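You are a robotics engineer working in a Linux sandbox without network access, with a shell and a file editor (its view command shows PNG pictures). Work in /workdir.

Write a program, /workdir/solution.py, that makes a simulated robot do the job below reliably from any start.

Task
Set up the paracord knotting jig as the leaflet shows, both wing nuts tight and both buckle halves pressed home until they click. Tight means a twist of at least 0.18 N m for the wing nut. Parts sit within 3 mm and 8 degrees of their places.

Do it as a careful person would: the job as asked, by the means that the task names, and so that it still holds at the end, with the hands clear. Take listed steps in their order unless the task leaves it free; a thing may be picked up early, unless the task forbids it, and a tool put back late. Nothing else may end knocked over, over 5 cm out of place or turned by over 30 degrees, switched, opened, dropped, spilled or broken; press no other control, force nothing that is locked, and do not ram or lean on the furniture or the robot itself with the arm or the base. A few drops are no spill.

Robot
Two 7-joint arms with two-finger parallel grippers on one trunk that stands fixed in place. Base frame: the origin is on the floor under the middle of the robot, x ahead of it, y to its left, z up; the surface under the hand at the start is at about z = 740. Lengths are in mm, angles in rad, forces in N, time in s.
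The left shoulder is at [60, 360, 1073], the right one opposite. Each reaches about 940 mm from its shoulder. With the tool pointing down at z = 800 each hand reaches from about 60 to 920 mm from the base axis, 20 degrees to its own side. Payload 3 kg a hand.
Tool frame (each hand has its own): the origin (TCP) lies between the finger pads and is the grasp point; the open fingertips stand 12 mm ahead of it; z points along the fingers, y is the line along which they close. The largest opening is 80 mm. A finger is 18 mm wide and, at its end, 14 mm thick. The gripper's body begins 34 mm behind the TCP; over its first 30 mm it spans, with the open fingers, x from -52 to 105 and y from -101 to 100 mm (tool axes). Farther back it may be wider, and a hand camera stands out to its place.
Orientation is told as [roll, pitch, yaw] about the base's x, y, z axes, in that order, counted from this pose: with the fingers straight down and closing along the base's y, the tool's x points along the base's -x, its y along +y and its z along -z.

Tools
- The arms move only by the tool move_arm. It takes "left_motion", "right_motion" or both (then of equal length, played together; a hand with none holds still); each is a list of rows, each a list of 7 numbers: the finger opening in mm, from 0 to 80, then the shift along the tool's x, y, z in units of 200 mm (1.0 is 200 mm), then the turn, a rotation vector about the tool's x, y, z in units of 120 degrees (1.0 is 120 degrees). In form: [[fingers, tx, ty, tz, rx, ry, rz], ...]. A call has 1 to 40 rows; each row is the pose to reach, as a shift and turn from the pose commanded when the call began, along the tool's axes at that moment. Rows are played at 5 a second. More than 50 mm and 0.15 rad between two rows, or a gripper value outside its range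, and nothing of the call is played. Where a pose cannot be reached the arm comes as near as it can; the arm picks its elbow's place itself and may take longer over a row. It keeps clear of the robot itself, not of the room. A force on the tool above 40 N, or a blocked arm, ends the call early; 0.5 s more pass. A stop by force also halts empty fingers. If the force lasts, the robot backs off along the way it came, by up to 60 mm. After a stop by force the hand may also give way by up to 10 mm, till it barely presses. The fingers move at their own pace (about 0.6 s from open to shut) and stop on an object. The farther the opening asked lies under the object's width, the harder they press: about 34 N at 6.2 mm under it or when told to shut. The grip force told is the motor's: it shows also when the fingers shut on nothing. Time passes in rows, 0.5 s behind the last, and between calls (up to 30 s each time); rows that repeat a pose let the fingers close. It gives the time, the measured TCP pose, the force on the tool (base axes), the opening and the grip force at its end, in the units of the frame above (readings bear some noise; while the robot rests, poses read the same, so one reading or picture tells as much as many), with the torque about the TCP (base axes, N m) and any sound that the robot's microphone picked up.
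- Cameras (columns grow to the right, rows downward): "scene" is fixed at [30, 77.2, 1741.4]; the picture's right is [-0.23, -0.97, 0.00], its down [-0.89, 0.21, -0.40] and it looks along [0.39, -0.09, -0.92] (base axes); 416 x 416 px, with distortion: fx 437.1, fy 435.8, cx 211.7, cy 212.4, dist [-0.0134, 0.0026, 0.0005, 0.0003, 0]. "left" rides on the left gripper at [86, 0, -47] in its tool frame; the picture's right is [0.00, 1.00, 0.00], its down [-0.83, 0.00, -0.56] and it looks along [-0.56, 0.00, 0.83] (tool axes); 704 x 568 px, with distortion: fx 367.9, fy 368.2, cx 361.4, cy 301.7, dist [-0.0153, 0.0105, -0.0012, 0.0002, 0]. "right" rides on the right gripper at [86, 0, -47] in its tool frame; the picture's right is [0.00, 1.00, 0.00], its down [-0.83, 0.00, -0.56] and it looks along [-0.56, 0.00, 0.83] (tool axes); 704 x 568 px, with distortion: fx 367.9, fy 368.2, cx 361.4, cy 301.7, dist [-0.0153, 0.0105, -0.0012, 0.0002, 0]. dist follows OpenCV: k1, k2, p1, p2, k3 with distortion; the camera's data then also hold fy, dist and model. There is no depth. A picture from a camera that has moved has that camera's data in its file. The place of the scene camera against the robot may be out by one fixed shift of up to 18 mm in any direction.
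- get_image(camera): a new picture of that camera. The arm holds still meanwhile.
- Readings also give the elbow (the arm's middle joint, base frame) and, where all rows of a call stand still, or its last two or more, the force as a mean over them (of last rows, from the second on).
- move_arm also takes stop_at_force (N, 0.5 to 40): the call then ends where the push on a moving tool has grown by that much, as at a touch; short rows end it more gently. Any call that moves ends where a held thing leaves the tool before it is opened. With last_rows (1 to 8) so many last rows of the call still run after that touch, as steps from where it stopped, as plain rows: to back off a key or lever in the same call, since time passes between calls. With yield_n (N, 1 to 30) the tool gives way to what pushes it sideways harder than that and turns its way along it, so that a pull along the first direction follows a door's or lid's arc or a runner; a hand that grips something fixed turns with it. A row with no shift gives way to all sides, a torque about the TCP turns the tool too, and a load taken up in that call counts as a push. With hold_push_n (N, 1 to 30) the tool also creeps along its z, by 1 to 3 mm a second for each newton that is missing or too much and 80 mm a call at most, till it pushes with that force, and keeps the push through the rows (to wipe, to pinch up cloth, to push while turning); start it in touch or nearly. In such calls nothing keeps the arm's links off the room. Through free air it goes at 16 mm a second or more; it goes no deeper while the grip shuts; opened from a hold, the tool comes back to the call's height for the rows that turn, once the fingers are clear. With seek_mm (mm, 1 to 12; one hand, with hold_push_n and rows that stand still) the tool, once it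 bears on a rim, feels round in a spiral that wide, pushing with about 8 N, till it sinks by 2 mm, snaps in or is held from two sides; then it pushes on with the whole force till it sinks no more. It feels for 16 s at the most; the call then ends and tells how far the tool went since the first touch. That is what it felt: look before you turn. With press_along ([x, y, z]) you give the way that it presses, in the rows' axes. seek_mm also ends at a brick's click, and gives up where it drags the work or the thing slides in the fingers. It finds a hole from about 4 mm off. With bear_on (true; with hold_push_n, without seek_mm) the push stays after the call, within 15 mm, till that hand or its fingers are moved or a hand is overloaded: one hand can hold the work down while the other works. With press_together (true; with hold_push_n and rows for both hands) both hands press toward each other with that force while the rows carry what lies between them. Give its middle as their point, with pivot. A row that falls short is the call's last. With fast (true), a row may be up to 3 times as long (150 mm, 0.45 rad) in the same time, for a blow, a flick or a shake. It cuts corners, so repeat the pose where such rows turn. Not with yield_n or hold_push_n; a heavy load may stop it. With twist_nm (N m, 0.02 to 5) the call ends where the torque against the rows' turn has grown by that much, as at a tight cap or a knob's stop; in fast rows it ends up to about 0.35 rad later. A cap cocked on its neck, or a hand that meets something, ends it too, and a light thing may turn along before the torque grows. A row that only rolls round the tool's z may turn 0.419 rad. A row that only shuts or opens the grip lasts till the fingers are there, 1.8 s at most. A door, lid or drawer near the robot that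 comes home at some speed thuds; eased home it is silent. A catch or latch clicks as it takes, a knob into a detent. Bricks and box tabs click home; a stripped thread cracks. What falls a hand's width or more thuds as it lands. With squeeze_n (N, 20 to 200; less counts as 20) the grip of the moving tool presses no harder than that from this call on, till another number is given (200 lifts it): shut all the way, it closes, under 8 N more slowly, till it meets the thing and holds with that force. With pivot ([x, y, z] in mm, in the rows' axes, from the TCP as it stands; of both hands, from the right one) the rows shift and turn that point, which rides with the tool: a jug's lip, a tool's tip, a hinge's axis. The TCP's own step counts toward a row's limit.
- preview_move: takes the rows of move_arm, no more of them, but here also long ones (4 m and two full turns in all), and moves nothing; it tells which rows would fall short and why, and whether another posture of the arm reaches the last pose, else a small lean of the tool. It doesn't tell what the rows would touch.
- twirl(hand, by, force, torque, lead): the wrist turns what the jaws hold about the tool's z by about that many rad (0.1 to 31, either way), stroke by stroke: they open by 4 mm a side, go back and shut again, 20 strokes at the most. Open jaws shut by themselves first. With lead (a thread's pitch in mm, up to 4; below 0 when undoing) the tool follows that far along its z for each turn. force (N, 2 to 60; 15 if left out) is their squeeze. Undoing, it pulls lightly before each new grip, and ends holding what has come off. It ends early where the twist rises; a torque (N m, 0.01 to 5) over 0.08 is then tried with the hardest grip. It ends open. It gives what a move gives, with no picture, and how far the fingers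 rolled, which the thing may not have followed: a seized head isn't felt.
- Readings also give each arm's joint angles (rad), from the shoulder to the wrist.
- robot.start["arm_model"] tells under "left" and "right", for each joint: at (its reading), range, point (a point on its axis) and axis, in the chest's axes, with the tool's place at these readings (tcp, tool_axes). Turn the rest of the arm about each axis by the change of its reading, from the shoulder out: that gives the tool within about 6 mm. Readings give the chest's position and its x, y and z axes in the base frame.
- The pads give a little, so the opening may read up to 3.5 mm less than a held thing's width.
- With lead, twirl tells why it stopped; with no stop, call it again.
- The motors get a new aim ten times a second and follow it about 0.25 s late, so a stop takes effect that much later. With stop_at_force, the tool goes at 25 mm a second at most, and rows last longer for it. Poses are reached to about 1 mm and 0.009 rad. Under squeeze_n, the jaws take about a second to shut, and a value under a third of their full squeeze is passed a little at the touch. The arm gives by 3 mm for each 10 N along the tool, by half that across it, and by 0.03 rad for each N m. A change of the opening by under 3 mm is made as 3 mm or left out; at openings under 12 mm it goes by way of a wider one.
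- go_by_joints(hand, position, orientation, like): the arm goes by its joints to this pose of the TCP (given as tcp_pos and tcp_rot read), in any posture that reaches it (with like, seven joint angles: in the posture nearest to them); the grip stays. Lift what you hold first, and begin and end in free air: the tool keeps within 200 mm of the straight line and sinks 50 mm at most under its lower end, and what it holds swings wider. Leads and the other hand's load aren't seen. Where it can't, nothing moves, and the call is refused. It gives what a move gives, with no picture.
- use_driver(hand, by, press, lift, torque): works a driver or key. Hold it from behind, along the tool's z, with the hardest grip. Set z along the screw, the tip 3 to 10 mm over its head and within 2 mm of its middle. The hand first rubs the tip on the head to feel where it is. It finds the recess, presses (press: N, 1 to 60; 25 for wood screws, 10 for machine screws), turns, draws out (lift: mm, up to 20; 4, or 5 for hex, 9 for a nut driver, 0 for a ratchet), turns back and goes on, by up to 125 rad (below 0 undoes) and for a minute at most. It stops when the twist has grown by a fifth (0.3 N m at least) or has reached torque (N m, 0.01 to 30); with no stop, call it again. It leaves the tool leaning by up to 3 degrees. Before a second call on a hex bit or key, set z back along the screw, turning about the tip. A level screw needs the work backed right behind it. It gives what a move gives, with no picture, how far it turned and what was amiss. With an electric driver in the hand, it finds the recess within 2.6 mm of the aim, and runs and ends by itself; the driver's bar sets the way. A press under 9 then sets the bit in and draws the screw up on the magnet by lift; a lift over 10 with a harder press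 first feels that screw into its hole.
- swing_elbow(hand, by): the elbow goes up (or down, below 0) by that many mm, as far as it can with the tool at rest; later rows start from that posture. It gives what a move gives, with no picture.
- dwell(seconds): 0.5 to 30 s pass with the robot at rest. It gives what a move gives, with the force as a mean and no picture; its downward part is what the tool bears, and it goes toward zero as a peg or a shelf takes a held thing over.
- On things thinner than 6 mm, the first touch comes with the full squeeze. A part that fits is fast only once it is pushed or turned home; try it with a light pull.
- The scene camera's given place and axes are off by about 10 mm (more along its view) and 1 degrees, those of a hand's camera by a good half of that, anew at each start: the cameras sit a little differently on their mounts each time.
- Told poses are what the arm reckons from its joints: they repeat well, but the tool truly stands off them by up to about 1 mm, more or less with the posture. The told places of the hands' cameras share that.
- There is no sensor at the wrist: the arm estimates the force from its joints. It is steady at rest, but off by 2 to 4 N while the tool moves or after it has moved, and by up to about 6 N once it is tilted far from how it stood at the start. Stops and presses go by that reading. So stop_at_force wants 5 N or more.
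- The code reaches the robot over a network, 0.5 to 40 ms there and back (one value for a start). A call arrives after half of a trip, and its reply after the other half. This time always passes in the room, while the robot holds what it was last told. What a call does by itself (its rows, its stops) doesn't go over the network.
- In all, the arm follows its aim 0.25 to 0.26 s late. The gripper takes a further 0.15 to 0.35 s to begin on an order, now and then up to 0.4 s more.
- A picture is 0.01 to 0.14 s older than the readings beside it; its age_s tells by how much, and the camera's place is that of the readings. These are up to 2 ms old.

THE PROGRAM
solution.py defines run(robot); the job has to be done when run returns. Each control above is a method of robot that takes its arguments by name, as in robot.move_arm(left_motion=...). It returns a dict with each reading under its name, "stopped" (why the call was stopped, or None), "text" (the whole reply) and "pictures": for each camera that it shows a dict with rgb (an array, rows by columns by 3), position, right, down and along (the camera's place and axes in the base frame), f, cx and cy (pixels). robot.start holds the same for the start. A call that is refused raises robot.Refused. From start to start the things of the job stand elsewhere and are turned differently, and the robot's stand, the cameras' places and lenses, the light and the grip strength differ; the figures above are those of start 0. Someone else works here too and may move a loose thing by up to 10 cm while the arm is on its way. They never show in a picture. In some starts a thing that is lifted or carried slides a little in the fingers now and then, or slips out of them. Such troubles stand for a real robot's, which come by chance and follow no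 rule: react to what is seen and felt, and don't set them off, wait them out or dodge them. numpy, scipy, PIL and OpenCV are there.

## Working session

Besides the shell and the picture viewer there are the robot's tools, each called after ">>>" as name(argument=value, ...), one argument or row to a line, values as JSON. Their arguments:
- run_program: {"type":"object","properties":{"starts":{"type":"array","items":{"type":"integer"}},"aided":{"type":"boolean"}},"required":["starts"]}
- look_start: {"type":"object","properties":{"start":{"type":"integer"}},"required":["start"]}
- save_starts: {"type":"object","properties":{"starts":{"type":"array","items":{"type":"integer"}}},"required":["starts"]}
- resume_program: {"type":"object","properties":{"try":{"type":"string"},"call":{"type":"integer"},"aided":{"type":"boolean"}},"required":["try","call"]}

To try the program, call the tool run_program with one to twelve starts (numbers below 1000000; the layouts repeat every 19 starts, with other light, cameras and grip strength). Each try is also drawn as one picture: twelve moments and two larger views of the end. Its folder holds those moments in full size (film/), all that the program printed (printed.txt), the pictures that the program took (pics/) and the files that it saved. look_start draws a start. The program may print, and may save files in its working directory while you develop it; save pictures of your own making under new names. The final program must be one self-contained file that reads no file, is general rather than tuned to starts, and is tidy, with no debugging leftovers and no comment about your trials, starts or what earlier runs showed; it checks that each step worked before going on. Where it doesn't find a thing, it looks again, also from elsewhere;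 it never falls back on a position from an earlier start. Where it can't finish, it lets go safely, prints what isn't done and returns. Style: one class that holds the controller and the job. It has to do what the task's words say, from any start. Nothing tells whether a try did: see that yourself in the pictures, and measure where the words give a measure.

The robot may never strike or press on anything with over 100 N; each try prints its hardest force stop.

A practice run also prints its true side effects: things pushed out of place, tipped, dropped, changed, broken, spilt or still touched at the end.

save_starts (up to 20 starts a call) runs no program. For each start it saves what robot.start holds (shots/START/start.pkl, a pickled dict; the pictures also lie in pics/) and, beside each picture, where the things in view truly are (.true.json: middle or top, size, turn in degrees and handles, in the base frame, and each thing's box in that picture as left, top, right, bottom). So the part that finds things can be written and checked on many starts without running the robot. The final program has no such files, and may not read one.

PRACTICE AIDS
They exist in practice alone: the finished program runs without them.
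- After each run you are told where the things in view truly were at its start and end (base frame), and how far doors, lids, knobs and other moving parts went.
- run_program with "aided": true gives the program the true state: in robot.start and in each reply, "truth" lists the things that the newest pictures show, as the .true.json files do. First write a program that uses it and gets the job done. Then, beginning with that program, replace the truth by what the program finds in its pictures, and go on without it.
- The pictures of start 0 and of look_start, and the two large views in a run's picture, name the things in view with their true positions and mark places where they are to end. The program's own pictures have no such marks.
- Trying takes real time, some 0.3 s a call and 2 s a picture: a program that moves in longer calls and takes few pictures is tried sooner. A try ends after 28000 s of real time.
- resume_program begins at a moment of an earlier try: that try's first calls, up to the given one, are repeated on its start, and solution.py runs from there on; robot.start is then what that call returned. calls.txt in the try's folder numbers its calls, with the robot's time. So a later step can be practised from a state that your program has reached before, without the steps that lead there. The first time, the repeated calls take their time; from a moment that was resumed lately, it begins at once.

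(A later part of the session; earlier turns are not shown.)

```bash
cd /workdir && cat src/a_geom.py src/b_shape.py src/c_view.py src/d_parts.py
```

```text
import re
from functools import cache
from types import SimpleNamespace as Record

import cv2
import numpy as np
from scipy.spatial import ConvexHull
from scipy.spatial.transform import Rotation

# ---------------------------------------------------------------- poses (4 x 4, mm)

X, Y, Z = np.eye(3)
TOOL_DOWN = np.diag([-1.0, 1.0, -1.0])


def pose(position=(0, 0, 0), turn=(0, 0, 0)):
    """A pose from a position and a rotation vector or matrix."""
    turn = np.asarray(turn, float)
    result = np.eye(4)
    result[:3, :3] = turn if turn.ndim == 2 else Rotation.from_rotvec(turn).as_matrix()
    result[:3, 3] = position
    return result


def flat(x, y, z, yaw=0.0):
    return pose((x, y, z), Z * yaw)


def inverse(T):
    return np.linalg.inv(T)


def apply(T, points):
    return np.asarray(points, float) @ T[:3, :3].T + T[:3, 3]


def moved(T, shift):
    return pose(T[:3, 3] + shift, T[:3, :3])


def turn_of(T):
    return Rotation.from_matrix(T[:3, :3]).as_rotvec()


def yaw_of(T):
    return np.arctan2(T[1, 0], T[0, 0])


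def wrap(angle, period=2 * np.pi):
    return (angle + period / 2) % period - period / 2


def norm(v):
    return np.linalg.norm(v, axis=-1)


def unit(v):
    return v / np.maximum(norm(v), 1e-9)[..., None]


def tool_pose(position, yaw=0.0, lean=0.0):
    """The tool pointing down; a lean above 0 lowers its camera side."""
    return flat(*position, yaw) @ pose(turn=TOOL_DOWN) @ pose(turn=-Y * lean)


# ---------------------------------------------------------------- shapes: convex pieces and surface marks

def box(xs, ys, zs):
    return np.array([(x, y, z) for x in xs for y in ys for z in zs], float)


def circle(x, y, z, radius, count=24):
    a = np.arange(count) * 2 * np.pi / count
    return np.column_stack([x + radius * np.cos(a), y + radius * np.sin(a), np.full(count, z)])


def rectangle(x, y, z, length, width):
    return np.array([(x + i * length / 2, y + j * width / 2, z) for i, j in ((1, 1), (-1, 1), (-1, -1), (1, -1))])


def lathe(profile, x=0.0, y=0.0):
    """A convex body of revolution from (height, radius) pairs."""
    return np.vstack([circle(x, y, z, radius) for z, radius in profile])


def shape(pieces, marks=(), step=1.5):
    """Points along all edges, with the normals of the two faces that meet there.

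    Marks are closed outlines on level faces."""
    edges, planes = [], []
    for piece in pieces:
        hull = ConvexHull(piece)
        planes.append(np.unique(hull.equations.round(4), axis=0))
        normals = hull.equations[:, :3]
        for face, others in enumerate(hull.neighbors):
            for corner, other in enumerate(others):
                if other > face and normals[face] @ normals[other] < 0.9999:
                    edges.append((*piece[np.delete(hull.simplices[face], corner)], normals[face], normals[other], 0))
    for mark in marks:
        edges += [(a, b, Z, Z, 1) for a, b in zip(mark, np.roll(mark, 1, axis=0))]
    rows = []
    for a, b, first, second, is_mark in edges:
        length = norm(b - a)
        count = max(1, round(length / step))
        for t in (np.arange(count) + 0.5) / count:
            rows.append([*(a + t * (b - a)), *(b - a) / length, *first, *second, is_mark, length / count / step])
    rows = np.array(rows)
    sparse = rows[np.unique(np.floor(rows[:, :3] / 4), axis=0, return_index=True)[1], :3]
    return Record(sparse=np.vstack([sparse, *pieces]), points=rows[:, :3], along=rows[:, 3:6], first=rows[:, 6:9], second=rows[:, 9:12],
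                  mark=rows[:, 12] > 0, weight=rows[:, 13], crease=(rows[:, 6:9] * rows[:, 9:12]).sum(1) < 0.6,
                  planes=np.vstack(planes), starts=np.cumsum([0] + [len(p) for p in planes[:-1]]), pieces=pieces)


def only(body, chosen):
    """The same body with only the chosen edge points."""
    kept = {key: getattr(body, key)[chosen] for key in ("points", "along", "first", "second", "mark", "weight", "crease")}
    return Record(**{**vars(body), **kept})


def hidden(body, T, points, eye):
    """Which of the points the body at pose T hides from the eye."""
    back = inverse(T)
    near = apply(back, points) @ body.planes[:, :3].T + body.planes[:, 3] + 0.15
    far = body.planes[:, :3] @ apply(back, eye) + body.planes[:, 3] + 0.15
    with np.errstate(divide="ignore", invalid="ignore"):
        t = near / (near - far)
    enters = np.maximum.reduceat(np.where(near > 0, np.where(far > 0, 2.0, t), 0.0), body.starts, axis=1)
    leaves = np.minimum.reduceat(np.where((near <= 0) & (far > 0), t, 1.0), body.starts, axis=1)
    return (enters < leaves).any(1)


# ---------------------------------------------------------------- pictures and edge fitting

def told_pose(picture):
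    u, _, v = np.linalg.svd(np.column_stack([picture[key] for key in ("right", "down", "along")]))
    return pose(picture["position"], u @ v)


def make_view(picture, told, mount=np.eye(4)):
    """A picture freed of distortion, with its camera's pose; mount corrects the told pose."""
    rgb = np.asarray(picture["rgb"], np.float32)
    lens = np.array([[picture["f"], 0, picture["cx"]], [0, picture.get("fy", picture["f"]), picture["cy"]], [0, 0, 1]])
    maps = cv2.initUndistortRectifyMap(lens, np.array(picture.get("dist", [0.0] * 5)), None, lens, rgb.shape[1::-1], 5)
    image = cv2.remap(rgb, *maps, cv2.INTER_CUBIC, borderMode=cv2.BORDER_REPLICATE).clip(0, 255)
    return Record(image=image, told=told, camera=told @ mount, lens=lens, focal=lens.diagonal()[:2],
                  blockers=[], fields={})


def project(view, points):
    local = apply(inverse(view.camera), points)
    return local[..., :2] / np.maximum(local[..., 2:], 1.0) * view.focal + view.lens[:2, 2]


def sample(image, pixels):
    grid = np.asarray(pixels, np.float32).reshape(len(pixels), -1, 2)
    values = cv2.remap(image, grid, None, cv2.INTER_LINEAR, borderMode=cv2.BORDER_REPLICATE)
    return values.reshape(*np.shape(pixels)[:-1], -1)


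def in_sight(view, points, border=4):
    pixels = project(view, points)
    seen = (pixels > border).all(1) & (pixels < np.array(view.image.shape[1::-1]) - 1 - border).all(1)
    for body, T in view.blockers:
        if seen.any():
            seen[seen] = ~hidden(body, T, points[seen], view.camera[:3, 3])
    return seen


def outline(view, body, T):
    """The body's edge points that show in the view, or None; share is the part not cut off or covered."""
    eye = view.camera[:3, 3]
    sight = unit(apply(inverse(T), eye) - body.points)
    first, second = (body.first * sight).sum(1), (body.second * sight).sum(1)
    rim = (first > 0) != (second > 0)
    facing = np.minimum(first, second) > 0.12
    index = np.flatnonzero(rim | facing & (body.crease | body.mark))
    index = index[~hidden(body, T, apply(T, body.points[index]), eye)]
    points = apply(T, body.points[index])
    tangent = project(view, points + 0.5 * body.along[index] @ T[:3, :3].T) - project(view, points)
    length = 2 * norm(tangent) * norm(points - eye) / view.focal[0]
    weight = body.weight[index] * np.minimum(length, 1) * np.where(rim | body.mark, 1.0, 0.4)[index]
    seen = in_sight(view, points)
    if seen.sum() < 8:
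        return None
    tangent = unit(tangent[seen])
    return Record(points=points[seen], pixels=project(view, points[seen]), tangent=tangent, weight=weight[seen],
                  normal=tangent[:, ::-1] * [1, -1], share=weight[seen].sum() / weight.sum())


def stress_colour(values):
    """Changes of colour count more than changes of brightness, which shadows make too."""
    return 1.5 * values - values.mean(-1, keepdims=True)


def find_edges(view, line, reach):
    """For each outline point the offset (px) of the best edge along its normal, and that edge's strength."""
    steps = np.arange(-reach - 1.5, reach + 1.6, 0.5)
    spots = (line.pixels[:, None, None] + steps[:, None, None] * line.normal[:, None, None]
             + np.array([-1.0, 0.0, 1.0])[:, None] * line.tangent[:, None, None])
    profile = sample(view.image, spots).mean(2)
    slope = profile[:, 3:] + profile[:, 2:-1] - profile[:, 1:-2] - profile[:, :-3]
    strength = norm(stress_colour(slope / (profile.mean(1, keepdims=True) + 12))) / 2
    left, middle, right = strength[:, :-2], strength[:, 1:-1], strength[:, 2:]
    at = (steps[2:-3] + steps[3:-2]) / 2
    peaks = np.where((middle >= left) & (middle > right), middle, 0.0)
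    best = np.argmax(peaks / (peaks + 0.25) * np.exp(-0.5 * (at / reach) ** 2), axis=1)
    a, b, c, peak = (v[np.arange(len(best)), best] for v in (left, middle, right, peaks))
    return at[best] + np.clip(0.25 * (a - c) / np.minimum(a - 2 * b + c, -1e-6), -0.25, 0.25), peak


def pixel_rates(view, line, T):
    """How far each outline point moves along its normal (px) per mm and rad of the frame T."""
    local = apply(inverse(view.camera), line.points)
    scaled = line.normal * view.focal / local[:, 2:]
    push = np.column_stack([scaled, -(scaled * local[:, :2]).sum(1) / local[:, 2]]) @ view.camera[:3, :3].T
    return np.hstack([push @ T[:3, :3], np.cross(line.points - T[:3, 3], push) @ T[:3, :3]])


def edge_trust(offset, strength, reach):
    return strength ** 2 / (strength ** 2 + 0.12 ** 2) / (1 + (offset / (0.3 * reach)) ** 2)


def support(view, body, T):
    """The part of the outline that lies on edges of the picture, and the part that is in sight."""
    line = outline(view, body, T)
    if line is None:
        return 0.0, 0.0
    offset, strength = find_edges(view, line, 2)
    hits = strength ** 2 / (strength ** 2 + 0.1 ** 2) * np.exp(-0.5 * (offset / 0.8) ** 2)
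    return np.average(hits, weights=line.weight), line.share


def refine(views, body, T, frame, slack, reaches=(4, 3, 2, 1.5, 1.5)):
    """Fit the pose to the edges. It may shift and turn in the given frame by about slack (3 mm, 3 rad)."""
    slack, state = np.asarray(slack, float), np.zeros(6)
    held = inverse(frame) @ T
    for reach in reaches:
        now = frame @ pose(state[:3], state[3:])
        found = [(v, line) for v in views if (line := outline(v, body, now @ held))]
        if not found:
            break
        rates = np.vstack([pixel_rates(v, line, now) for v, line in found]) * slack
        offset, strength = np.hstack([find_edges(v, line, reach) for v, line in found])
        weight = np.hstack([line.weight for _, line in found])
        step, drift = np.zeros(6), state / np.maximum(slack, 1e-9)
        for width in (2.0, 1.3, 1.0):
            trust = weight * edge_trust(offset - rates @ step, strength, reach * width)
            step = np.linalg.solve(rates.T * trust @ rates + np.eye(6), rates.T @ (trust * offset) - drift)
        state += step * slack
    return frame @ pose(state[:3], state[3:]) @ held


def firmness(view, body, T):
    """How firmly the edges in the view hold the pose: the inverse of its covariance, in its own axes."""
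    line = outline(view, body, T)
    if line is None:
        return np.zeros((6, 6))
    rates = pixel_rates(view, line, T)
    return rates.T * (line.weight * edge_trust(*find_edges(view, line, 1.5), 1.5)) @ rates


def edge_field(view, blur):
    """Per pixel the three entries of the colour gradient's tensor."""
    if blur not in view.fields:
        smooth = stress_colour(np.log(cv2.GaussianBlur(view.image, (0, 0), blur) + 12))
        gx, gy = (cv2.Sobel(smooth, cv2.CV_32F, *d) * (0.25 * blur) for d in ((1, 0), (0, 1)))
        view.fields[blur] = np.dstack([(gx * gx).sum(2), (gx * gy).sum(2), (gy * gy).sum(2)])
    return view.fields[blur]


def sweep(view, body, poses, span, axes=(X, Y), blur=1.2):
    """Slide each pose by up to span along two axes; gives (score, pose) of its best place, best first."""
    results = []
    for T in poses:
        line = outline(view, body, T)
        if line is None:
            continue
        keep = slice(None, None, 1 + len(line.points) // 160)
        points, pixels, (nx, ny) = line.points[keep], line.pixels[keep], line.normal[keep].T[:, :, None]
        step = 1.3 * blur * norm(T[:3, 3] - view.camera[:3, 3]) / view.focal[0]
        ticks = np.arange(-int(span / step), int(span / step) + 1) * step
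        shifts = np.array([(a, b) for a in ticks for b in ticks])
        rates = np.stack([project(view, points + axis) - pixels for axis in axes], 1)
        xx, xy, yy = np.moveaxis(sample(edge_field(view, blur), pixels[:, None] + shifts @ rates), -1, 0)
        across = np.maximum(xx * nx * nx + 2 * xy * nx * ny + yy * ny * ny, 0)
        edge = np.maximum(np.sqrt(across) - np.sqrt(np.maximum(xx + yy - across, 0)), 0)
        scores = np.average(edge / (edge + 0.2), axis=0, weights=line.weight[keep])
        results.append((scores.max(), moved(T, shifts[scores.argmax()] @ np.array(axes))))
    return sorted(results, key=lambda r: -r[0])


# ---------------------------------------------------------------- the jig (origins on the parts' undersides, z up)

def both(half):
    return -half, half


TABLE = 740.0
STUDS = {"red": -175.0, "blue": 73.0}
STUD_Y, STUD_HEIGHT = -22.0, 44.0
PEG_HOLES, FID_HOLE, HOLE_Y = (-160.0, -105.0, -50.0, 5.0), 60.0, 38.0
POCKET_X, BOARD_HEIGHT = 150.0, 20.0
BOARD_HALF, RACK_HALF = np.array([200.0, 55.0]), np.array([105.0, 48.0])
ROD_PLACES = [(i * 14.5, j * 14.5) for i in (1, -1) for j in (1, -1)]

BOARD = shape(
    [box(both(200), both(55), (-BOARD_HEIGHT, 0))]
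    + [lathe([(0, 2.9), (43, 2.9)], x, STUD_Y) for x in STUDS.values()]
    + [lathe([(0, 2.9), (11, 2.9)], x, STUD_Y) for x in (STUDS["red"] + 30, STUDS["blue"] - 30)],
    [circle(x, HOLE_Y, 0, 4.2) for x in PEG_HOLES]
    + [circle(FID_HOLE, HOLE_Y, 0, 3.4), rectangle(-60, 14.1, 0, 260.2, 12.2), rectangle(POCKET_X, 0, 0, 57.2, 57.2)],
    step=2.5)

RACK = shape([box(both(105), both(48), (-BOARD_HEIGHT, 0))], step=2.5)
RACK_HOLES = {"rod": [(x, y) for x in (-75.5, -25, 25, 75.5) for y in both(24)], "fid": [(75, 20), (-75, -20)]}
LEAFLET = shape([apply(pose(turn=Y * 0.56), box((0, 3), both(212), (0, 300)))], step=4)
STAND = shape([np.vstack([LEAFLET.pieces[0], box([185], both(212), (0, 254))])], step=6)
SURROUNDINGS = [shape([piece], step=4000) for piece in (  # from the foot of the leaflet, behind the board's middle
    box(both(2000), both(2000), (-40, 0)),  # the bench
    box((195, 400), both(2000), (0, 2000)),  # the wall, with its light switch
    box((-330, 195), (-2000, -550), (0, 70)), box((-20, 195), (-2000, -550), (0, 270)))]  # the next workplace


def prongs(x, zs):
    return [box((x - 2.1, x + 2.1), (y - 2, y + 2), zs) for y in (-8.7, 0, 8.7)]


def strap_loop(z):
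    sides = [box(both(3.6), (sign * 11.7, sign * 14.8), (z, z + 6)) for sign in (1, -1)]
    return sides + [box(both(3), both(14.8), (z + 6, z + 10.6))]


def square_plate(half, height, hole, *more):
    return shape([box(both(half), both(half), (0, height))], [circle(*p, height, hole) for p in ROD_PLACES] + [*more])


END_BLOCK, MATE_X = box(both(43.9), both(19.9), (0, 26)), 33.0
END_HOLES = [circle(x, 0, 26, 3.6) for x in (-28, 2)]
WING = [(6.5, 2.5), (15.0, 6.9), (17.7, 19.1), (12.0, 20.0), (6.5, 9.0)]
BODIES = {
    "red block": shape([END_BLOCK, box((27.9, 38.1), both(14.8), (26, 45.8))],
                       END_HOLES + [rectangle(MATE_X, 0, 45.8, 6.6, 23.4)]),
    "blue block": shape([END_BLOCK, box((27.9, 38.1), both(14.8), (26, 30)), *prongs(MATE_X, (30, 47.7))], END_HOLES),
    "collar": shape([lathe([(0, 10.05), (1, 11.05), (8.7, 11.05), (9.7, 10.05)])], [circle(0, 0, 9, 3.5)], 1.0),
    "wing nut": shape([lathe([(0, 7.4), (11, 7.4)])]
                      + [np.array([(x, sign * r, z) for r, z in WING for x in both(1.5)]) for sign in (1, -1)],
                      [circle(0, 0, 11, 3.2)], 1.0),
    "orange buckle": shape([box(both(5.2), both(14.8), (16.5, 26.2)), *prongs(0, (0, 16.5)), *strap_loop(26.2)], step=1.0),
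    "purple buckle": shape([box(both(5.1), both(14.8), (0, 21.8)), *strap_loop(21.8)], step=1.0),
    "rod block": square_plate(28, 36, 5.45, circle(0, 0, 36, 6.05)),
    "ball": shape([lathe([(14.25 * (1 - np.cos(a)), 14.25 * np.sin(a) + 0.01) for a in np.linspace(0, np.pi, 13)])]),
    "rod": shape([lathe([(0, 3.2), (1.8, 5), (82.7, 5)]), lathe([(82.7, 3), (94, 3), (95.4, 1.85)])]),
    "spacer": square_plate(25, 10, 3.75),
    "peg": shape([lathe([(0, 2.25), (1.6, 3.85), (15.2, 3.85)]), lathe([(15.2, 6.85), (17.8, 6.85), (22.3, 4.8)]),
                  lathe([(22.3, 4.8), (27.3, 4.8)]),
                  lathe([(27.3, 4.8), (30.5, 6.85), (38.6, 6.85), (40.7, 4.9)])], step=1.0),
    "fid": shape([lathe([(0, 1.5), (1.4, 2.9), (66, 2.9), (79.7, 0.85)])]),
}


def rest(body, turn, period, level=0.0, seat=0.0):
    """A way to lie: the part's pose over its middle on the ground, its extent and the turn that repeats it.

    Level is the height at which its colour shows best from above, seat how deep it stands in a rack's hole."""
    corners = apply(pose(turn=turn), np.vstack(body.pieces))
    low, high = corners.min(0), corners.max(0)
    volumes = np.array([ConvexHull(piece).volume for piece in body.pieces])
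    core = np.vstack([0.55 * piece[::1 + len(piece) // 9] + 0.45 * piece.mean(0)
                      for piece, share in zip(body.pieces, volumes / volumes.max()) if share > 0.045])
    return Record(pose=pose([*-(low + high)[:2] / 2, -low[2] - seat], turn), size=high - low, period=period, seat=seat,
                  upright=not np.any(turn), rolled=abs(pose(turn=turn)[2, 1]) > 0.25,
                  level=(level or 0.7 * (high - low)[2]) - seat, body=only(body, body.points[:, 2] >= seat - 0.1),
                  core=core[core[:, 2] >= seat])


def make_kind(name, count, tone, level, period, rolls=(), seat=0.0):
    """A kind of part. It may stand in a rack or on the ground, or lie on its side, rolled by one of these angles."""
    body = BODIES[name]
    standing = rest(body, Z * 0, period, level)
    lying = [rest(body, turn_of(pose(turn=Y * np.pi / 2) @ pose(turn=Z * roll)), 2 * np.pi) for roll in rolls]
    return Record(name=name, count=count, tone=tone, body=body, period=period, standing=standing, lying=[*lying, None][0],
                  rests=[rest(body, Z * 0, period, level, seat)] * (seat > 0) + [standing, *lying])


KINDS = {kind.name: kind for kind in [
    make_kind("red block", 1, "red", 22, 2 * np.pi),
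    make_kind("blue block", 1, "blue", 22, 2 * np.pi),
    make_kind("collar", 2, "white", 8, 0),
    make_kind("wing nut", 2, "steel", 14, np.pi, [0, 0.17, -0.17, 0.34, -0.34]),
    make_kind("orange buckle", 1, "red", 32, np.pi, [0], 15),
    make_kind("purple buckle", 1, "purple", 27, np.pi, [0], 15),
    make_kind("rod block", 1, "dark wood", 30, np.pi / 2),
    make_kind("ball", 1, "yellow", 17, 0),
    make_kind("rod", 4, "steel", 89, 0, [0], 15),
    make_kind("spacer", 1, "black", 8, np.pi / 2),
    make_kind("peg", 4, "yellow", 37, 0, [0], 15),
    make_kind("fid", 1, "green", 60, 0, [0], 15),
]}
SEARCH_ORDER = ["red block", "blue block", "rod block", "spacer", "ball", "collar", "orange buckle", "purple buckle",
                "peg", "fid", "rod", "wing nut"]  # the plainest first
```

```bash
cd /workdir && cat src/e_hand.py src/f_colour.py src/g_find.py
```

```text
# ---------------------------------------------------------------- the hand and its camera

def fingers(opening):
    """The finger ends as their own camera sees them, in the tool frame."""
    side = [(-7.7, -6.15), (9.0, -6.15), (9.0, 8.2), (7.0, 10.8), (-5.7, 10.8), (-7.7, 8.2)]
    pieces = []
    for sign in (1, -1):
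        y = lambda *offsets: [sign * (opening / 2 + offset) for offset in offsets]
        pieces += [np.array([(x, at, z) for x, z in side for at in ys]) for ys in (y(-0.45, 9.1), y(9.1, 14.0))]
        pieces.append(np.vstack([box((-7.7, 9), y(7.9, 15.3), [-6.16]), box(both(10.5), y(15.2, 23.1), [-20.3])]))
    return shape(pieces, step=1.0)


@cache
def finger_cover(opening):
    """What the fingers hide from a camera, with a little margin."""
    ys = [sign * (opening / 2 + np.array([-0.7, 15.0, 18.0, 36.0])) for sign in (1, -1)]
    return shape([np.vstack([box(both(9.8), y[:2], (-6.5, 11.5)), box(both(12), y[2:], [-36])]) for y in ys], step=50)


def twist_map(T, frame):
    """Turns a small motion, told in the frame's axes, into the same motion in T's axes."""
    D = inverse(T) @ frame
    R = D[:3, :3]
    return np.block([[R, np.cross(D[:3, 3], R.T).T], [np.zeros((3, 3)), R]])


def seat_camera(view):
    """The camera's rough seat on its mount, from where it sees the open fingers."""
    pads, bare = fingers(view.opening), Record(**{**vars(view), "blockers": [], "camera": view.told})
    right, down, _ = view.told[:3, :3].T
    sight = unit(view.tool[:3, 3] - view.told[:3, 3])
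    tries = [moved(view.tool, sight * depth) for depth in np.arange(-24, 24.1, 1.2)]
    seats = [refine([bare], pads, T, T, [3] * 3 + [0.01] * 3, (5, 4, 3, 2, 1.5))
             for _, T in sweep(bare, pads, tries, 18, (right, down), 2.0)[:8]]
    seat = max(seats, key=lambda T: support(bare, pads, T)[0])
    mount = inverse(view.told) @ view.tool @ inverse(seat) @ view.told
    view.camera = view.told @ mount
    return mount


def calibrate(views, board):
    """The camera's true seat on its mount and the board's pose, from views of the board and the open fingers."""
    pads, mount = fingers(views[0].opening), seat_camera(views[0])
    bare = [Record(**{**vars(view), "blockers": []}) for view in views]
    state, start = np.r_[mount[:3, 3], turn_of(mount), np.zeros(4)], board
    spread = np.array([9, 9, 9, 0.015, 0.015, 0.015, 9, 9, 2, 0.1])
    wobble = np.diag(np.array([0.3] * 3 + [0.001] * 3) ** 2)
    for round_, reaches in enumerate([(7, 5, 4, 3, 2), (4, 3, 2, 1.5), (2, 1.5, 1.5)]):
        normal = np.diag(spread ** -2.0)
        pull = -normal @ state
        for view, clear in zip(views, bare):
            view.camera = clear.camera = view.told @ mount
            guess = board if round_ else sweep(view, BOARD, [board], 14, blur=2.0)[0][1]
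            for seen, body, T, begin in ((view, BOARD, board, guess), (clear, pads, view.tool, view.tool)):
                fit = refine([seen], body, begin, T, [3] * 3 + [0.02] * 3, reaches)
                trust = firmness(seen, body, fit) / 4
                trust = np.linalg.solve(np.eye(6) + trust @ wobble * (1.0 if body is BOARD else 0.5), trust)
                gap = np.r_[(inverse(T) @ fit)[:3, 3], turn_of(inverse(T) @ fit)]
                rates = np.hstack([-twist_map(T, view.camera), np.eye(6)[:, [0, 1, 2, 5]] * (body is BOARD)])
                normal += rates.T @ trust @ rates
                pull += rates.T @ trust @ gap
        state = state + np.linalg.solve(normal, pull)
        mount, board = pose(state[:3], state[3:6]), start @ flat(*state[6:])
    for view in views:
        view.camera = view.told @ mount
    return mount, board


# ---------------------------------------------------------------- colours, as logarithms against the green mat

TONES = {  # ranges of brightness, red over green and blue over green
    "mat": [(-9, 9), (-0.25, 0.28), (-0.25, 0.2)],
    "red": [(-9, 9), (1.15, 9), (-9, 0.45)],
    "blue": [(-9, 9), (-9, 0.5), (0.45, 9)],
    "purple": [(-9, 9), (0.55, 9), (0.5, 9)],
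    "yellow": [(-9, 9), (0.15, 1.2), (-9, -0.52)],
    "green": [(-9, 9), (-9, 0.15), (-9, -0.35)],
    "white": [(0.7, 9), (0.36, 0.76), (0.05, 0.42)],
    "steel": [(-0.3, 9), (0.36, 0.76), (0.05, 0.42)],
    "black": [(-9, 0.25), (0.33, 0.76), (0.08, 0.45)],
    "light wood": [(0.4, 9), (0.6, 1.05), (-0.5, -0.08)],
    "dark wood": [(-9, 0.62), (0.7, 1.2), (-0.45, 0.12)],
}
DULL_TONES = ("white", "steel", "black", "dark wood")  # the room around the mat has these too


def mat_colour(image):
    """The mat's mean colour, or None where too little of it shows."""
    red, green, blue = np.moveaxis(image[::3, ::3], -1, 0)
    mat = (green > 1.3 * red) & (green > 1.1 * blue) & (green < 1.9 * blue) & (green > 25)
    return np.median(image[::3, ::3][mat], axis=0) if mat.mean() > 0.04 else None


def tone_mask(view, tone):
    if "log" not in view.fields:
        log = np.log((cv2.GaussianBlur(view.image, (0, 0), 0.8) + 2) / (view.mat + 2))
        view.fields["log"] = np.dstack([log.mean(2), log[..., 0] - log[..., 1], log[..., 2] - log[..., 1]])
    if tone not in view.fields:
        low, high = np.array(TONES[tone]).T
        view.fields[tone] = ((view.fields["log"] > low) & (view.fields["log"] < high)).all(2).astype(np.float32)
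    return view.fields[tone]


# ---------------------------------------------------------------- finding things

def clear_mask(view):
    """Where nothing that is known blocks the view."""
    mask = np.ones(view.image.shape[:2], np.float32)
    for body, T in view.blockers:
        for piece in body.pieces:
            pixels = project(view, apply(T, piece)).clip(-3000, 3000).astype(np.int32)
            cv2.fillConvexPoly(mask, cv2.convexHull(pixels), 0.0)
    mask[[0, -1]] = mask[:, [0, -1]] = 0
    return mask


def make_grid(low, high, step):
    xs, ys = (np.arange(a, b, step) for a, b in zip(low, high))
    return Record(places=np.dstack(np.meshgrid(xs, ys)), step=step, size=(len(xs), len(ys)))


def tone_map(views, tone, grid, z):
    """For each grid place at level z: the share of the views that show the tone there, and if any shows it."""
    votes, seen = np.zeros((2, *grid.size[::-1]), np.float32)
    for view in views:
        if view.fields.get("blockers") != len(view.blockers):
            view.fields.update(blockers=len(view.blockers), clear=clear_mask(view))
        back = inverse(view.camera)
        warp = view.lens @ np.column_stack([back[:3, :2] * grid.step, apply(back, [*grid.places[0, 0], z])])
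        depth = apply(back, np.dstack([grid.places, np.full(votes.shape, z)]))[..., 2] if warp[2, :2].any() else 1
        shown, clear = (cv2.warpPerspective(mask, warp, grid.size, flags=cv2.INTER_LINEAR | cv2.WARP_INVERSE_MAP)
                        for mask in (tone_mask(view, tone), view.fields["clear"]))
        votes += shown * clear * (depth > 0)
        seen += clear * (depth > 0)
    return votes / np.maximum(seen, 0.5), seen > 0.5


def inside(T, half, places):
    """Which places lie over the rectangle with this pose and half size."""
    return (abs((places[..., :2] - T[:2, 3]) @ T[:2, :2]) < half).all(-1)


def patch_scores(share, grid, size, band, yaw):
    """Weighs a turned rectangle against the two fullest of the four bands along its sides."""
    reach = int((norm(np.array(size)) / 2 + 1.5 * band) / grid.step) + 1
    places = np.dstack(np.meshgrid(*[np.arange(-reach, reach + 1) * grid.step] * 2))
    x, y = np.array(size) / 2
    zones = [((0, 0), (x, y))] + [((sign * (x + band), 0), (band / 2, y)) for sign in (1, -1)] \
        + [((0, sign * (y + band)), (x, band / 2)) for sign in (1, -1)]
    kernels = [inside(flat(0, 0, 0, yaw) @ flat(*middle, 0), half, places).astype(np.float32) for middle, half in zones]
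    inner, *sides = (cv2.filter2D(share, -1, kernel / kernel.sum(), borderType=0) for kernel in kernels)
    return inner - np.sort(sides, axis=0)[2:].mean(0)


def find_patches(share, grid, size, band, yaws, count, allowed=1.0):
    """The best places (score, x, y, yaw) for a rectangle of one tone, each at least its width from the others."""
    scores = np.array([patch_scores(share, grid, size, band, yaw) for yaw in yaws])
    best, found = scores.max(0) * allowed, []
    for _ in range(count):
        at = np.unravel_index(best.argmax(), best.shape)
        found.append((best[at], *grid.places[at], yaws[scores[:, at[0], at[1]].argmax()]))
        best[inside(flat(*found[-1][1:3], 0, found[-1][3]), np.maximum(size, 13) * 0.9, grid.places)] = 0
    return found


def find_mat(views, grid, z):
    """The pose and half size of the mat on the bench."""
    mat = cv2.morphologyEx((tone_map(views, "mat", grid, z)[0] > 0.6).astype(np.uint8), cv2.MORPH_OPEN, np.ones((3, 3)))
    _, labels, stats, _ = cv2.connectedComponentsWithStats(mat)
    large = 1 + np.flatnonzero(stats[1:, cv2.CC_STAT_AREA] > 0.1 * stats[1:, cv2.CC_STAT_AREA].max())
    middle, size, angle = cv2.minAreaRect(grid.places[np.isin(labels, large)].astype(np.float32))
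    return flat(*middle, z, np.radians(angle)), np.array(size) / 2


def backing(views, body, T):
    """How well the edges of all views bear out the pose."""
    hits, shares = np.array([support(view, body, T) for view in views]).T
    return (hits * shares).sum() / max(shares.sum(), 0.8)


def find_slabs(views, body, tone, grid, z, size):
    """The board or the racks: (backing, pose) of the likeliest places, best first."""
    share, seen = tone_map(views, tone, grid, z)
    share = np.where(seen, (share + 1 - tone_map(views, "mat", grid, z)[0]) / 2, 0.4).astype(np.float32)
    results = []
    for _, x, y, yaw in find_patches(share, grid, size, 14, np.arange(45) * np.pi / 45, 4):
        view = max(views, key=lambda v: support(v, body, flat(x, y, z, yaw))[1])
        fits = []
        for turn in (0, np.pi):
            tries = sweep(view, body, [flat(x, y, z, yaw + turn + d) for d in np.arange(-3, 4) * 0.02], 14, blur=1.5)
            fits += [refine(views, body, T, T, [4, 4, 0, 0, 0, 0.03]) for _, T in tries[:1]]
        results += sorted([(backing(views, body, T), T) for T in fits], key=lambda r: -r[0])[:1]
    return sorted(results, key=lambda r: -r[0])


def find_leaflet(views, board):
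    """The leaflet's pose, from the part of the mat behind the board that its stand covers."""
    grid = make_grid(board[:2, 3] + (40, -400), board[:2, 3] + (300, 400), 3)
    covered = (tone_map(views, "mat", grid, TABLE)[0] < 0.1).astype(np.float32)
    guesses = [flat(x, y, TABLE, yaw) @ pose((-50, 0, 0))
               for _, x, y, yaw in find_patches(covered, grid, (100, 424), 12, np.arange(-10, 11) * 0.02, 3)]
    views = [Record(**{**vars(view), "blockers": view.blockers + [(BOARD, moved(board, 3 * X))]}) for view in views]
    tries = [guesses[0] @ flat(0, 0, 0, angle) for angle in np.arange(-4, 5) * 0.02]
    guesses += [T for view in views[:2] for _, T in sweep(view, LEAFLET, tries, 70, blur=2.0)[:1]]
    fits = [refine(views, LEAFLET, T, T, [5, 8, 0, 0, 0, 0.02], (8, 6, 4, 3, 2)) for T in guesses]
    return max(fits, key=lambda T: backing(views, LEAFLET, T))


def likeness(views, kind, way, T):
    """How much the views show a part of this kind at this pose: by its edges and by its colour."""
    points, shown, seen = apply(T, way.core), 0.0, 0
    for view in views:
        visible = points[in_sight(view, points)]
        if len(visible):
            shown += sample(tone_mask(view, kind.tone), project(view, visible)).sum()
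            seen += len(visible)
    return backing(views, way.body, T) * min(1.0, 0.3 + 2 * shown / max(seen, 1))


def lay(views, kind, way, x, y, z, yaws, span):
    """The best fit of a part that lies this way near the place."""
    poses = [flat(x, y, z, yaw) @ way.pose for yaw in yaws]
    shown = lambda view: in_sight(view, apply(poses[0], way.core)).mean()
    views = [view for view in views if shown(view) > 0.3]
    best = Record(kind=kind, score=0.0, pose=poses[0], way=way)
    for view in sorted(views, key=lambda v: norm(v.camera[:3, 3] - (x, y, z)) / shown(v) ** 2)[:2]:
        for _, T in sweep(view, way.body, poses, span)[:2]:
            middle = pose(apply(T, way.core).mean(0))
            T = refine(views, way.body, T, middle, [3, 3, 0, 0, 0, 0.1 * (way.period > 0)], (3, 2, 1.5, 1.5))
            score = likeness(views, kind, way, T)
            if score > best.score:
                best.score, best.pose = score, T
    return best


def find_candidates(views, kind, way, grid, scene, region, count, thorough):
    """Fits of parts that lie this way in the region: on the table, on or in a rack, or on the board."""
    on_racks = np.any([inside(T, RACK_HALF, grid.places) for T in scene.racks], axis=0)
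    on_board = inside(scene.board, BOARD_HALF, grid.places)
    top, spots = scene.board[2, 3], []
    counted = inside(scene.mat, scene.mat_half + 6, grid.places) | (kind.tone not in DULL_TONES)
    levels = [(top - BOARD_HEIGHT, ~on_racks & ~on_board), (top, on_racks | on_board & thorough)]
    for z, allowed in [(top, on_racks)] if way.seat else levels:
        share = tone_map(views, kind.tone, grid, z + way.level)[0] * counted
        yaws = np.arange(0, min(way.period, np.pi), np.pi / 12) if way.period else [0.0]
        if (share * allowed * region).any():
            patches = find_patches(share, grid, way.size[:2] * 0.95, 8, yaws, count, allowed & region)
            spots += [(*patch, z) for patch in patches if patch[0] > 0.08]
    spots = [spot[1:] for spot in sorted(spots, reverse=True)[:count] if spot[0] > 0.3 * max(spots)[0] or thorough]
    holes = [apply(T, (*hole, 0)) for T in scene.racks for hole in RACK_HOLES.get(kind.name, []) if way.seat]
    spots += [(x, y, 0, z) for x, y, z in holes if region[norm(grid.places - (x, y)) < 3].any()]
    turns = np.arange(0, way.period, min(0.17, 7 / norm(way.size[:2]))) if way.period else np.zeros(1)
    return [lay(views, kind, way, x, y, z, yaw + turns, 6 + 0.14 * max(way.size[:2])) for x, y, yaw, z in spots]


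def covers(body, T, places, margin):
    """Which places lie under the body, or within the margin of it."""
    sides = ConvexHull(apply(T, np.vstack(body.pieces))[:, :2]).equations
    return (places[..., :2] @ sides[:, :2].T + sides[:, 2]).max(-1) < margin


def find_parts(views, kind, count, grid, scene, region, others, thorough=False):
    """Up to count parts of one kind in the region that stand clear of the others."""
    for other in others:
        region = region & ~covers(other.kind.body, other.pose, grid.places, 3)
    candidates, chosen = [], []
    for way in kind.rests:
        candidates += find_candidates(views, kind, way, grid, scene, region, count + 2 + 4 * thorough, thorough)
        chosen = []
        for part in sorted(candidates, key=lambda c: -c.score):
            core = apply(part.pose, part.way.core)
            taken = any(covers(other.kind.body, other.pose, core, 1).mean() > 0.3 for other in [*others, *chosen])
            if part.score > 0.36 and not taken:
                chosen.append(part)
        if kind.name == "rod" and len(chosen) >= count:
            break
    return chosen[:count]
```

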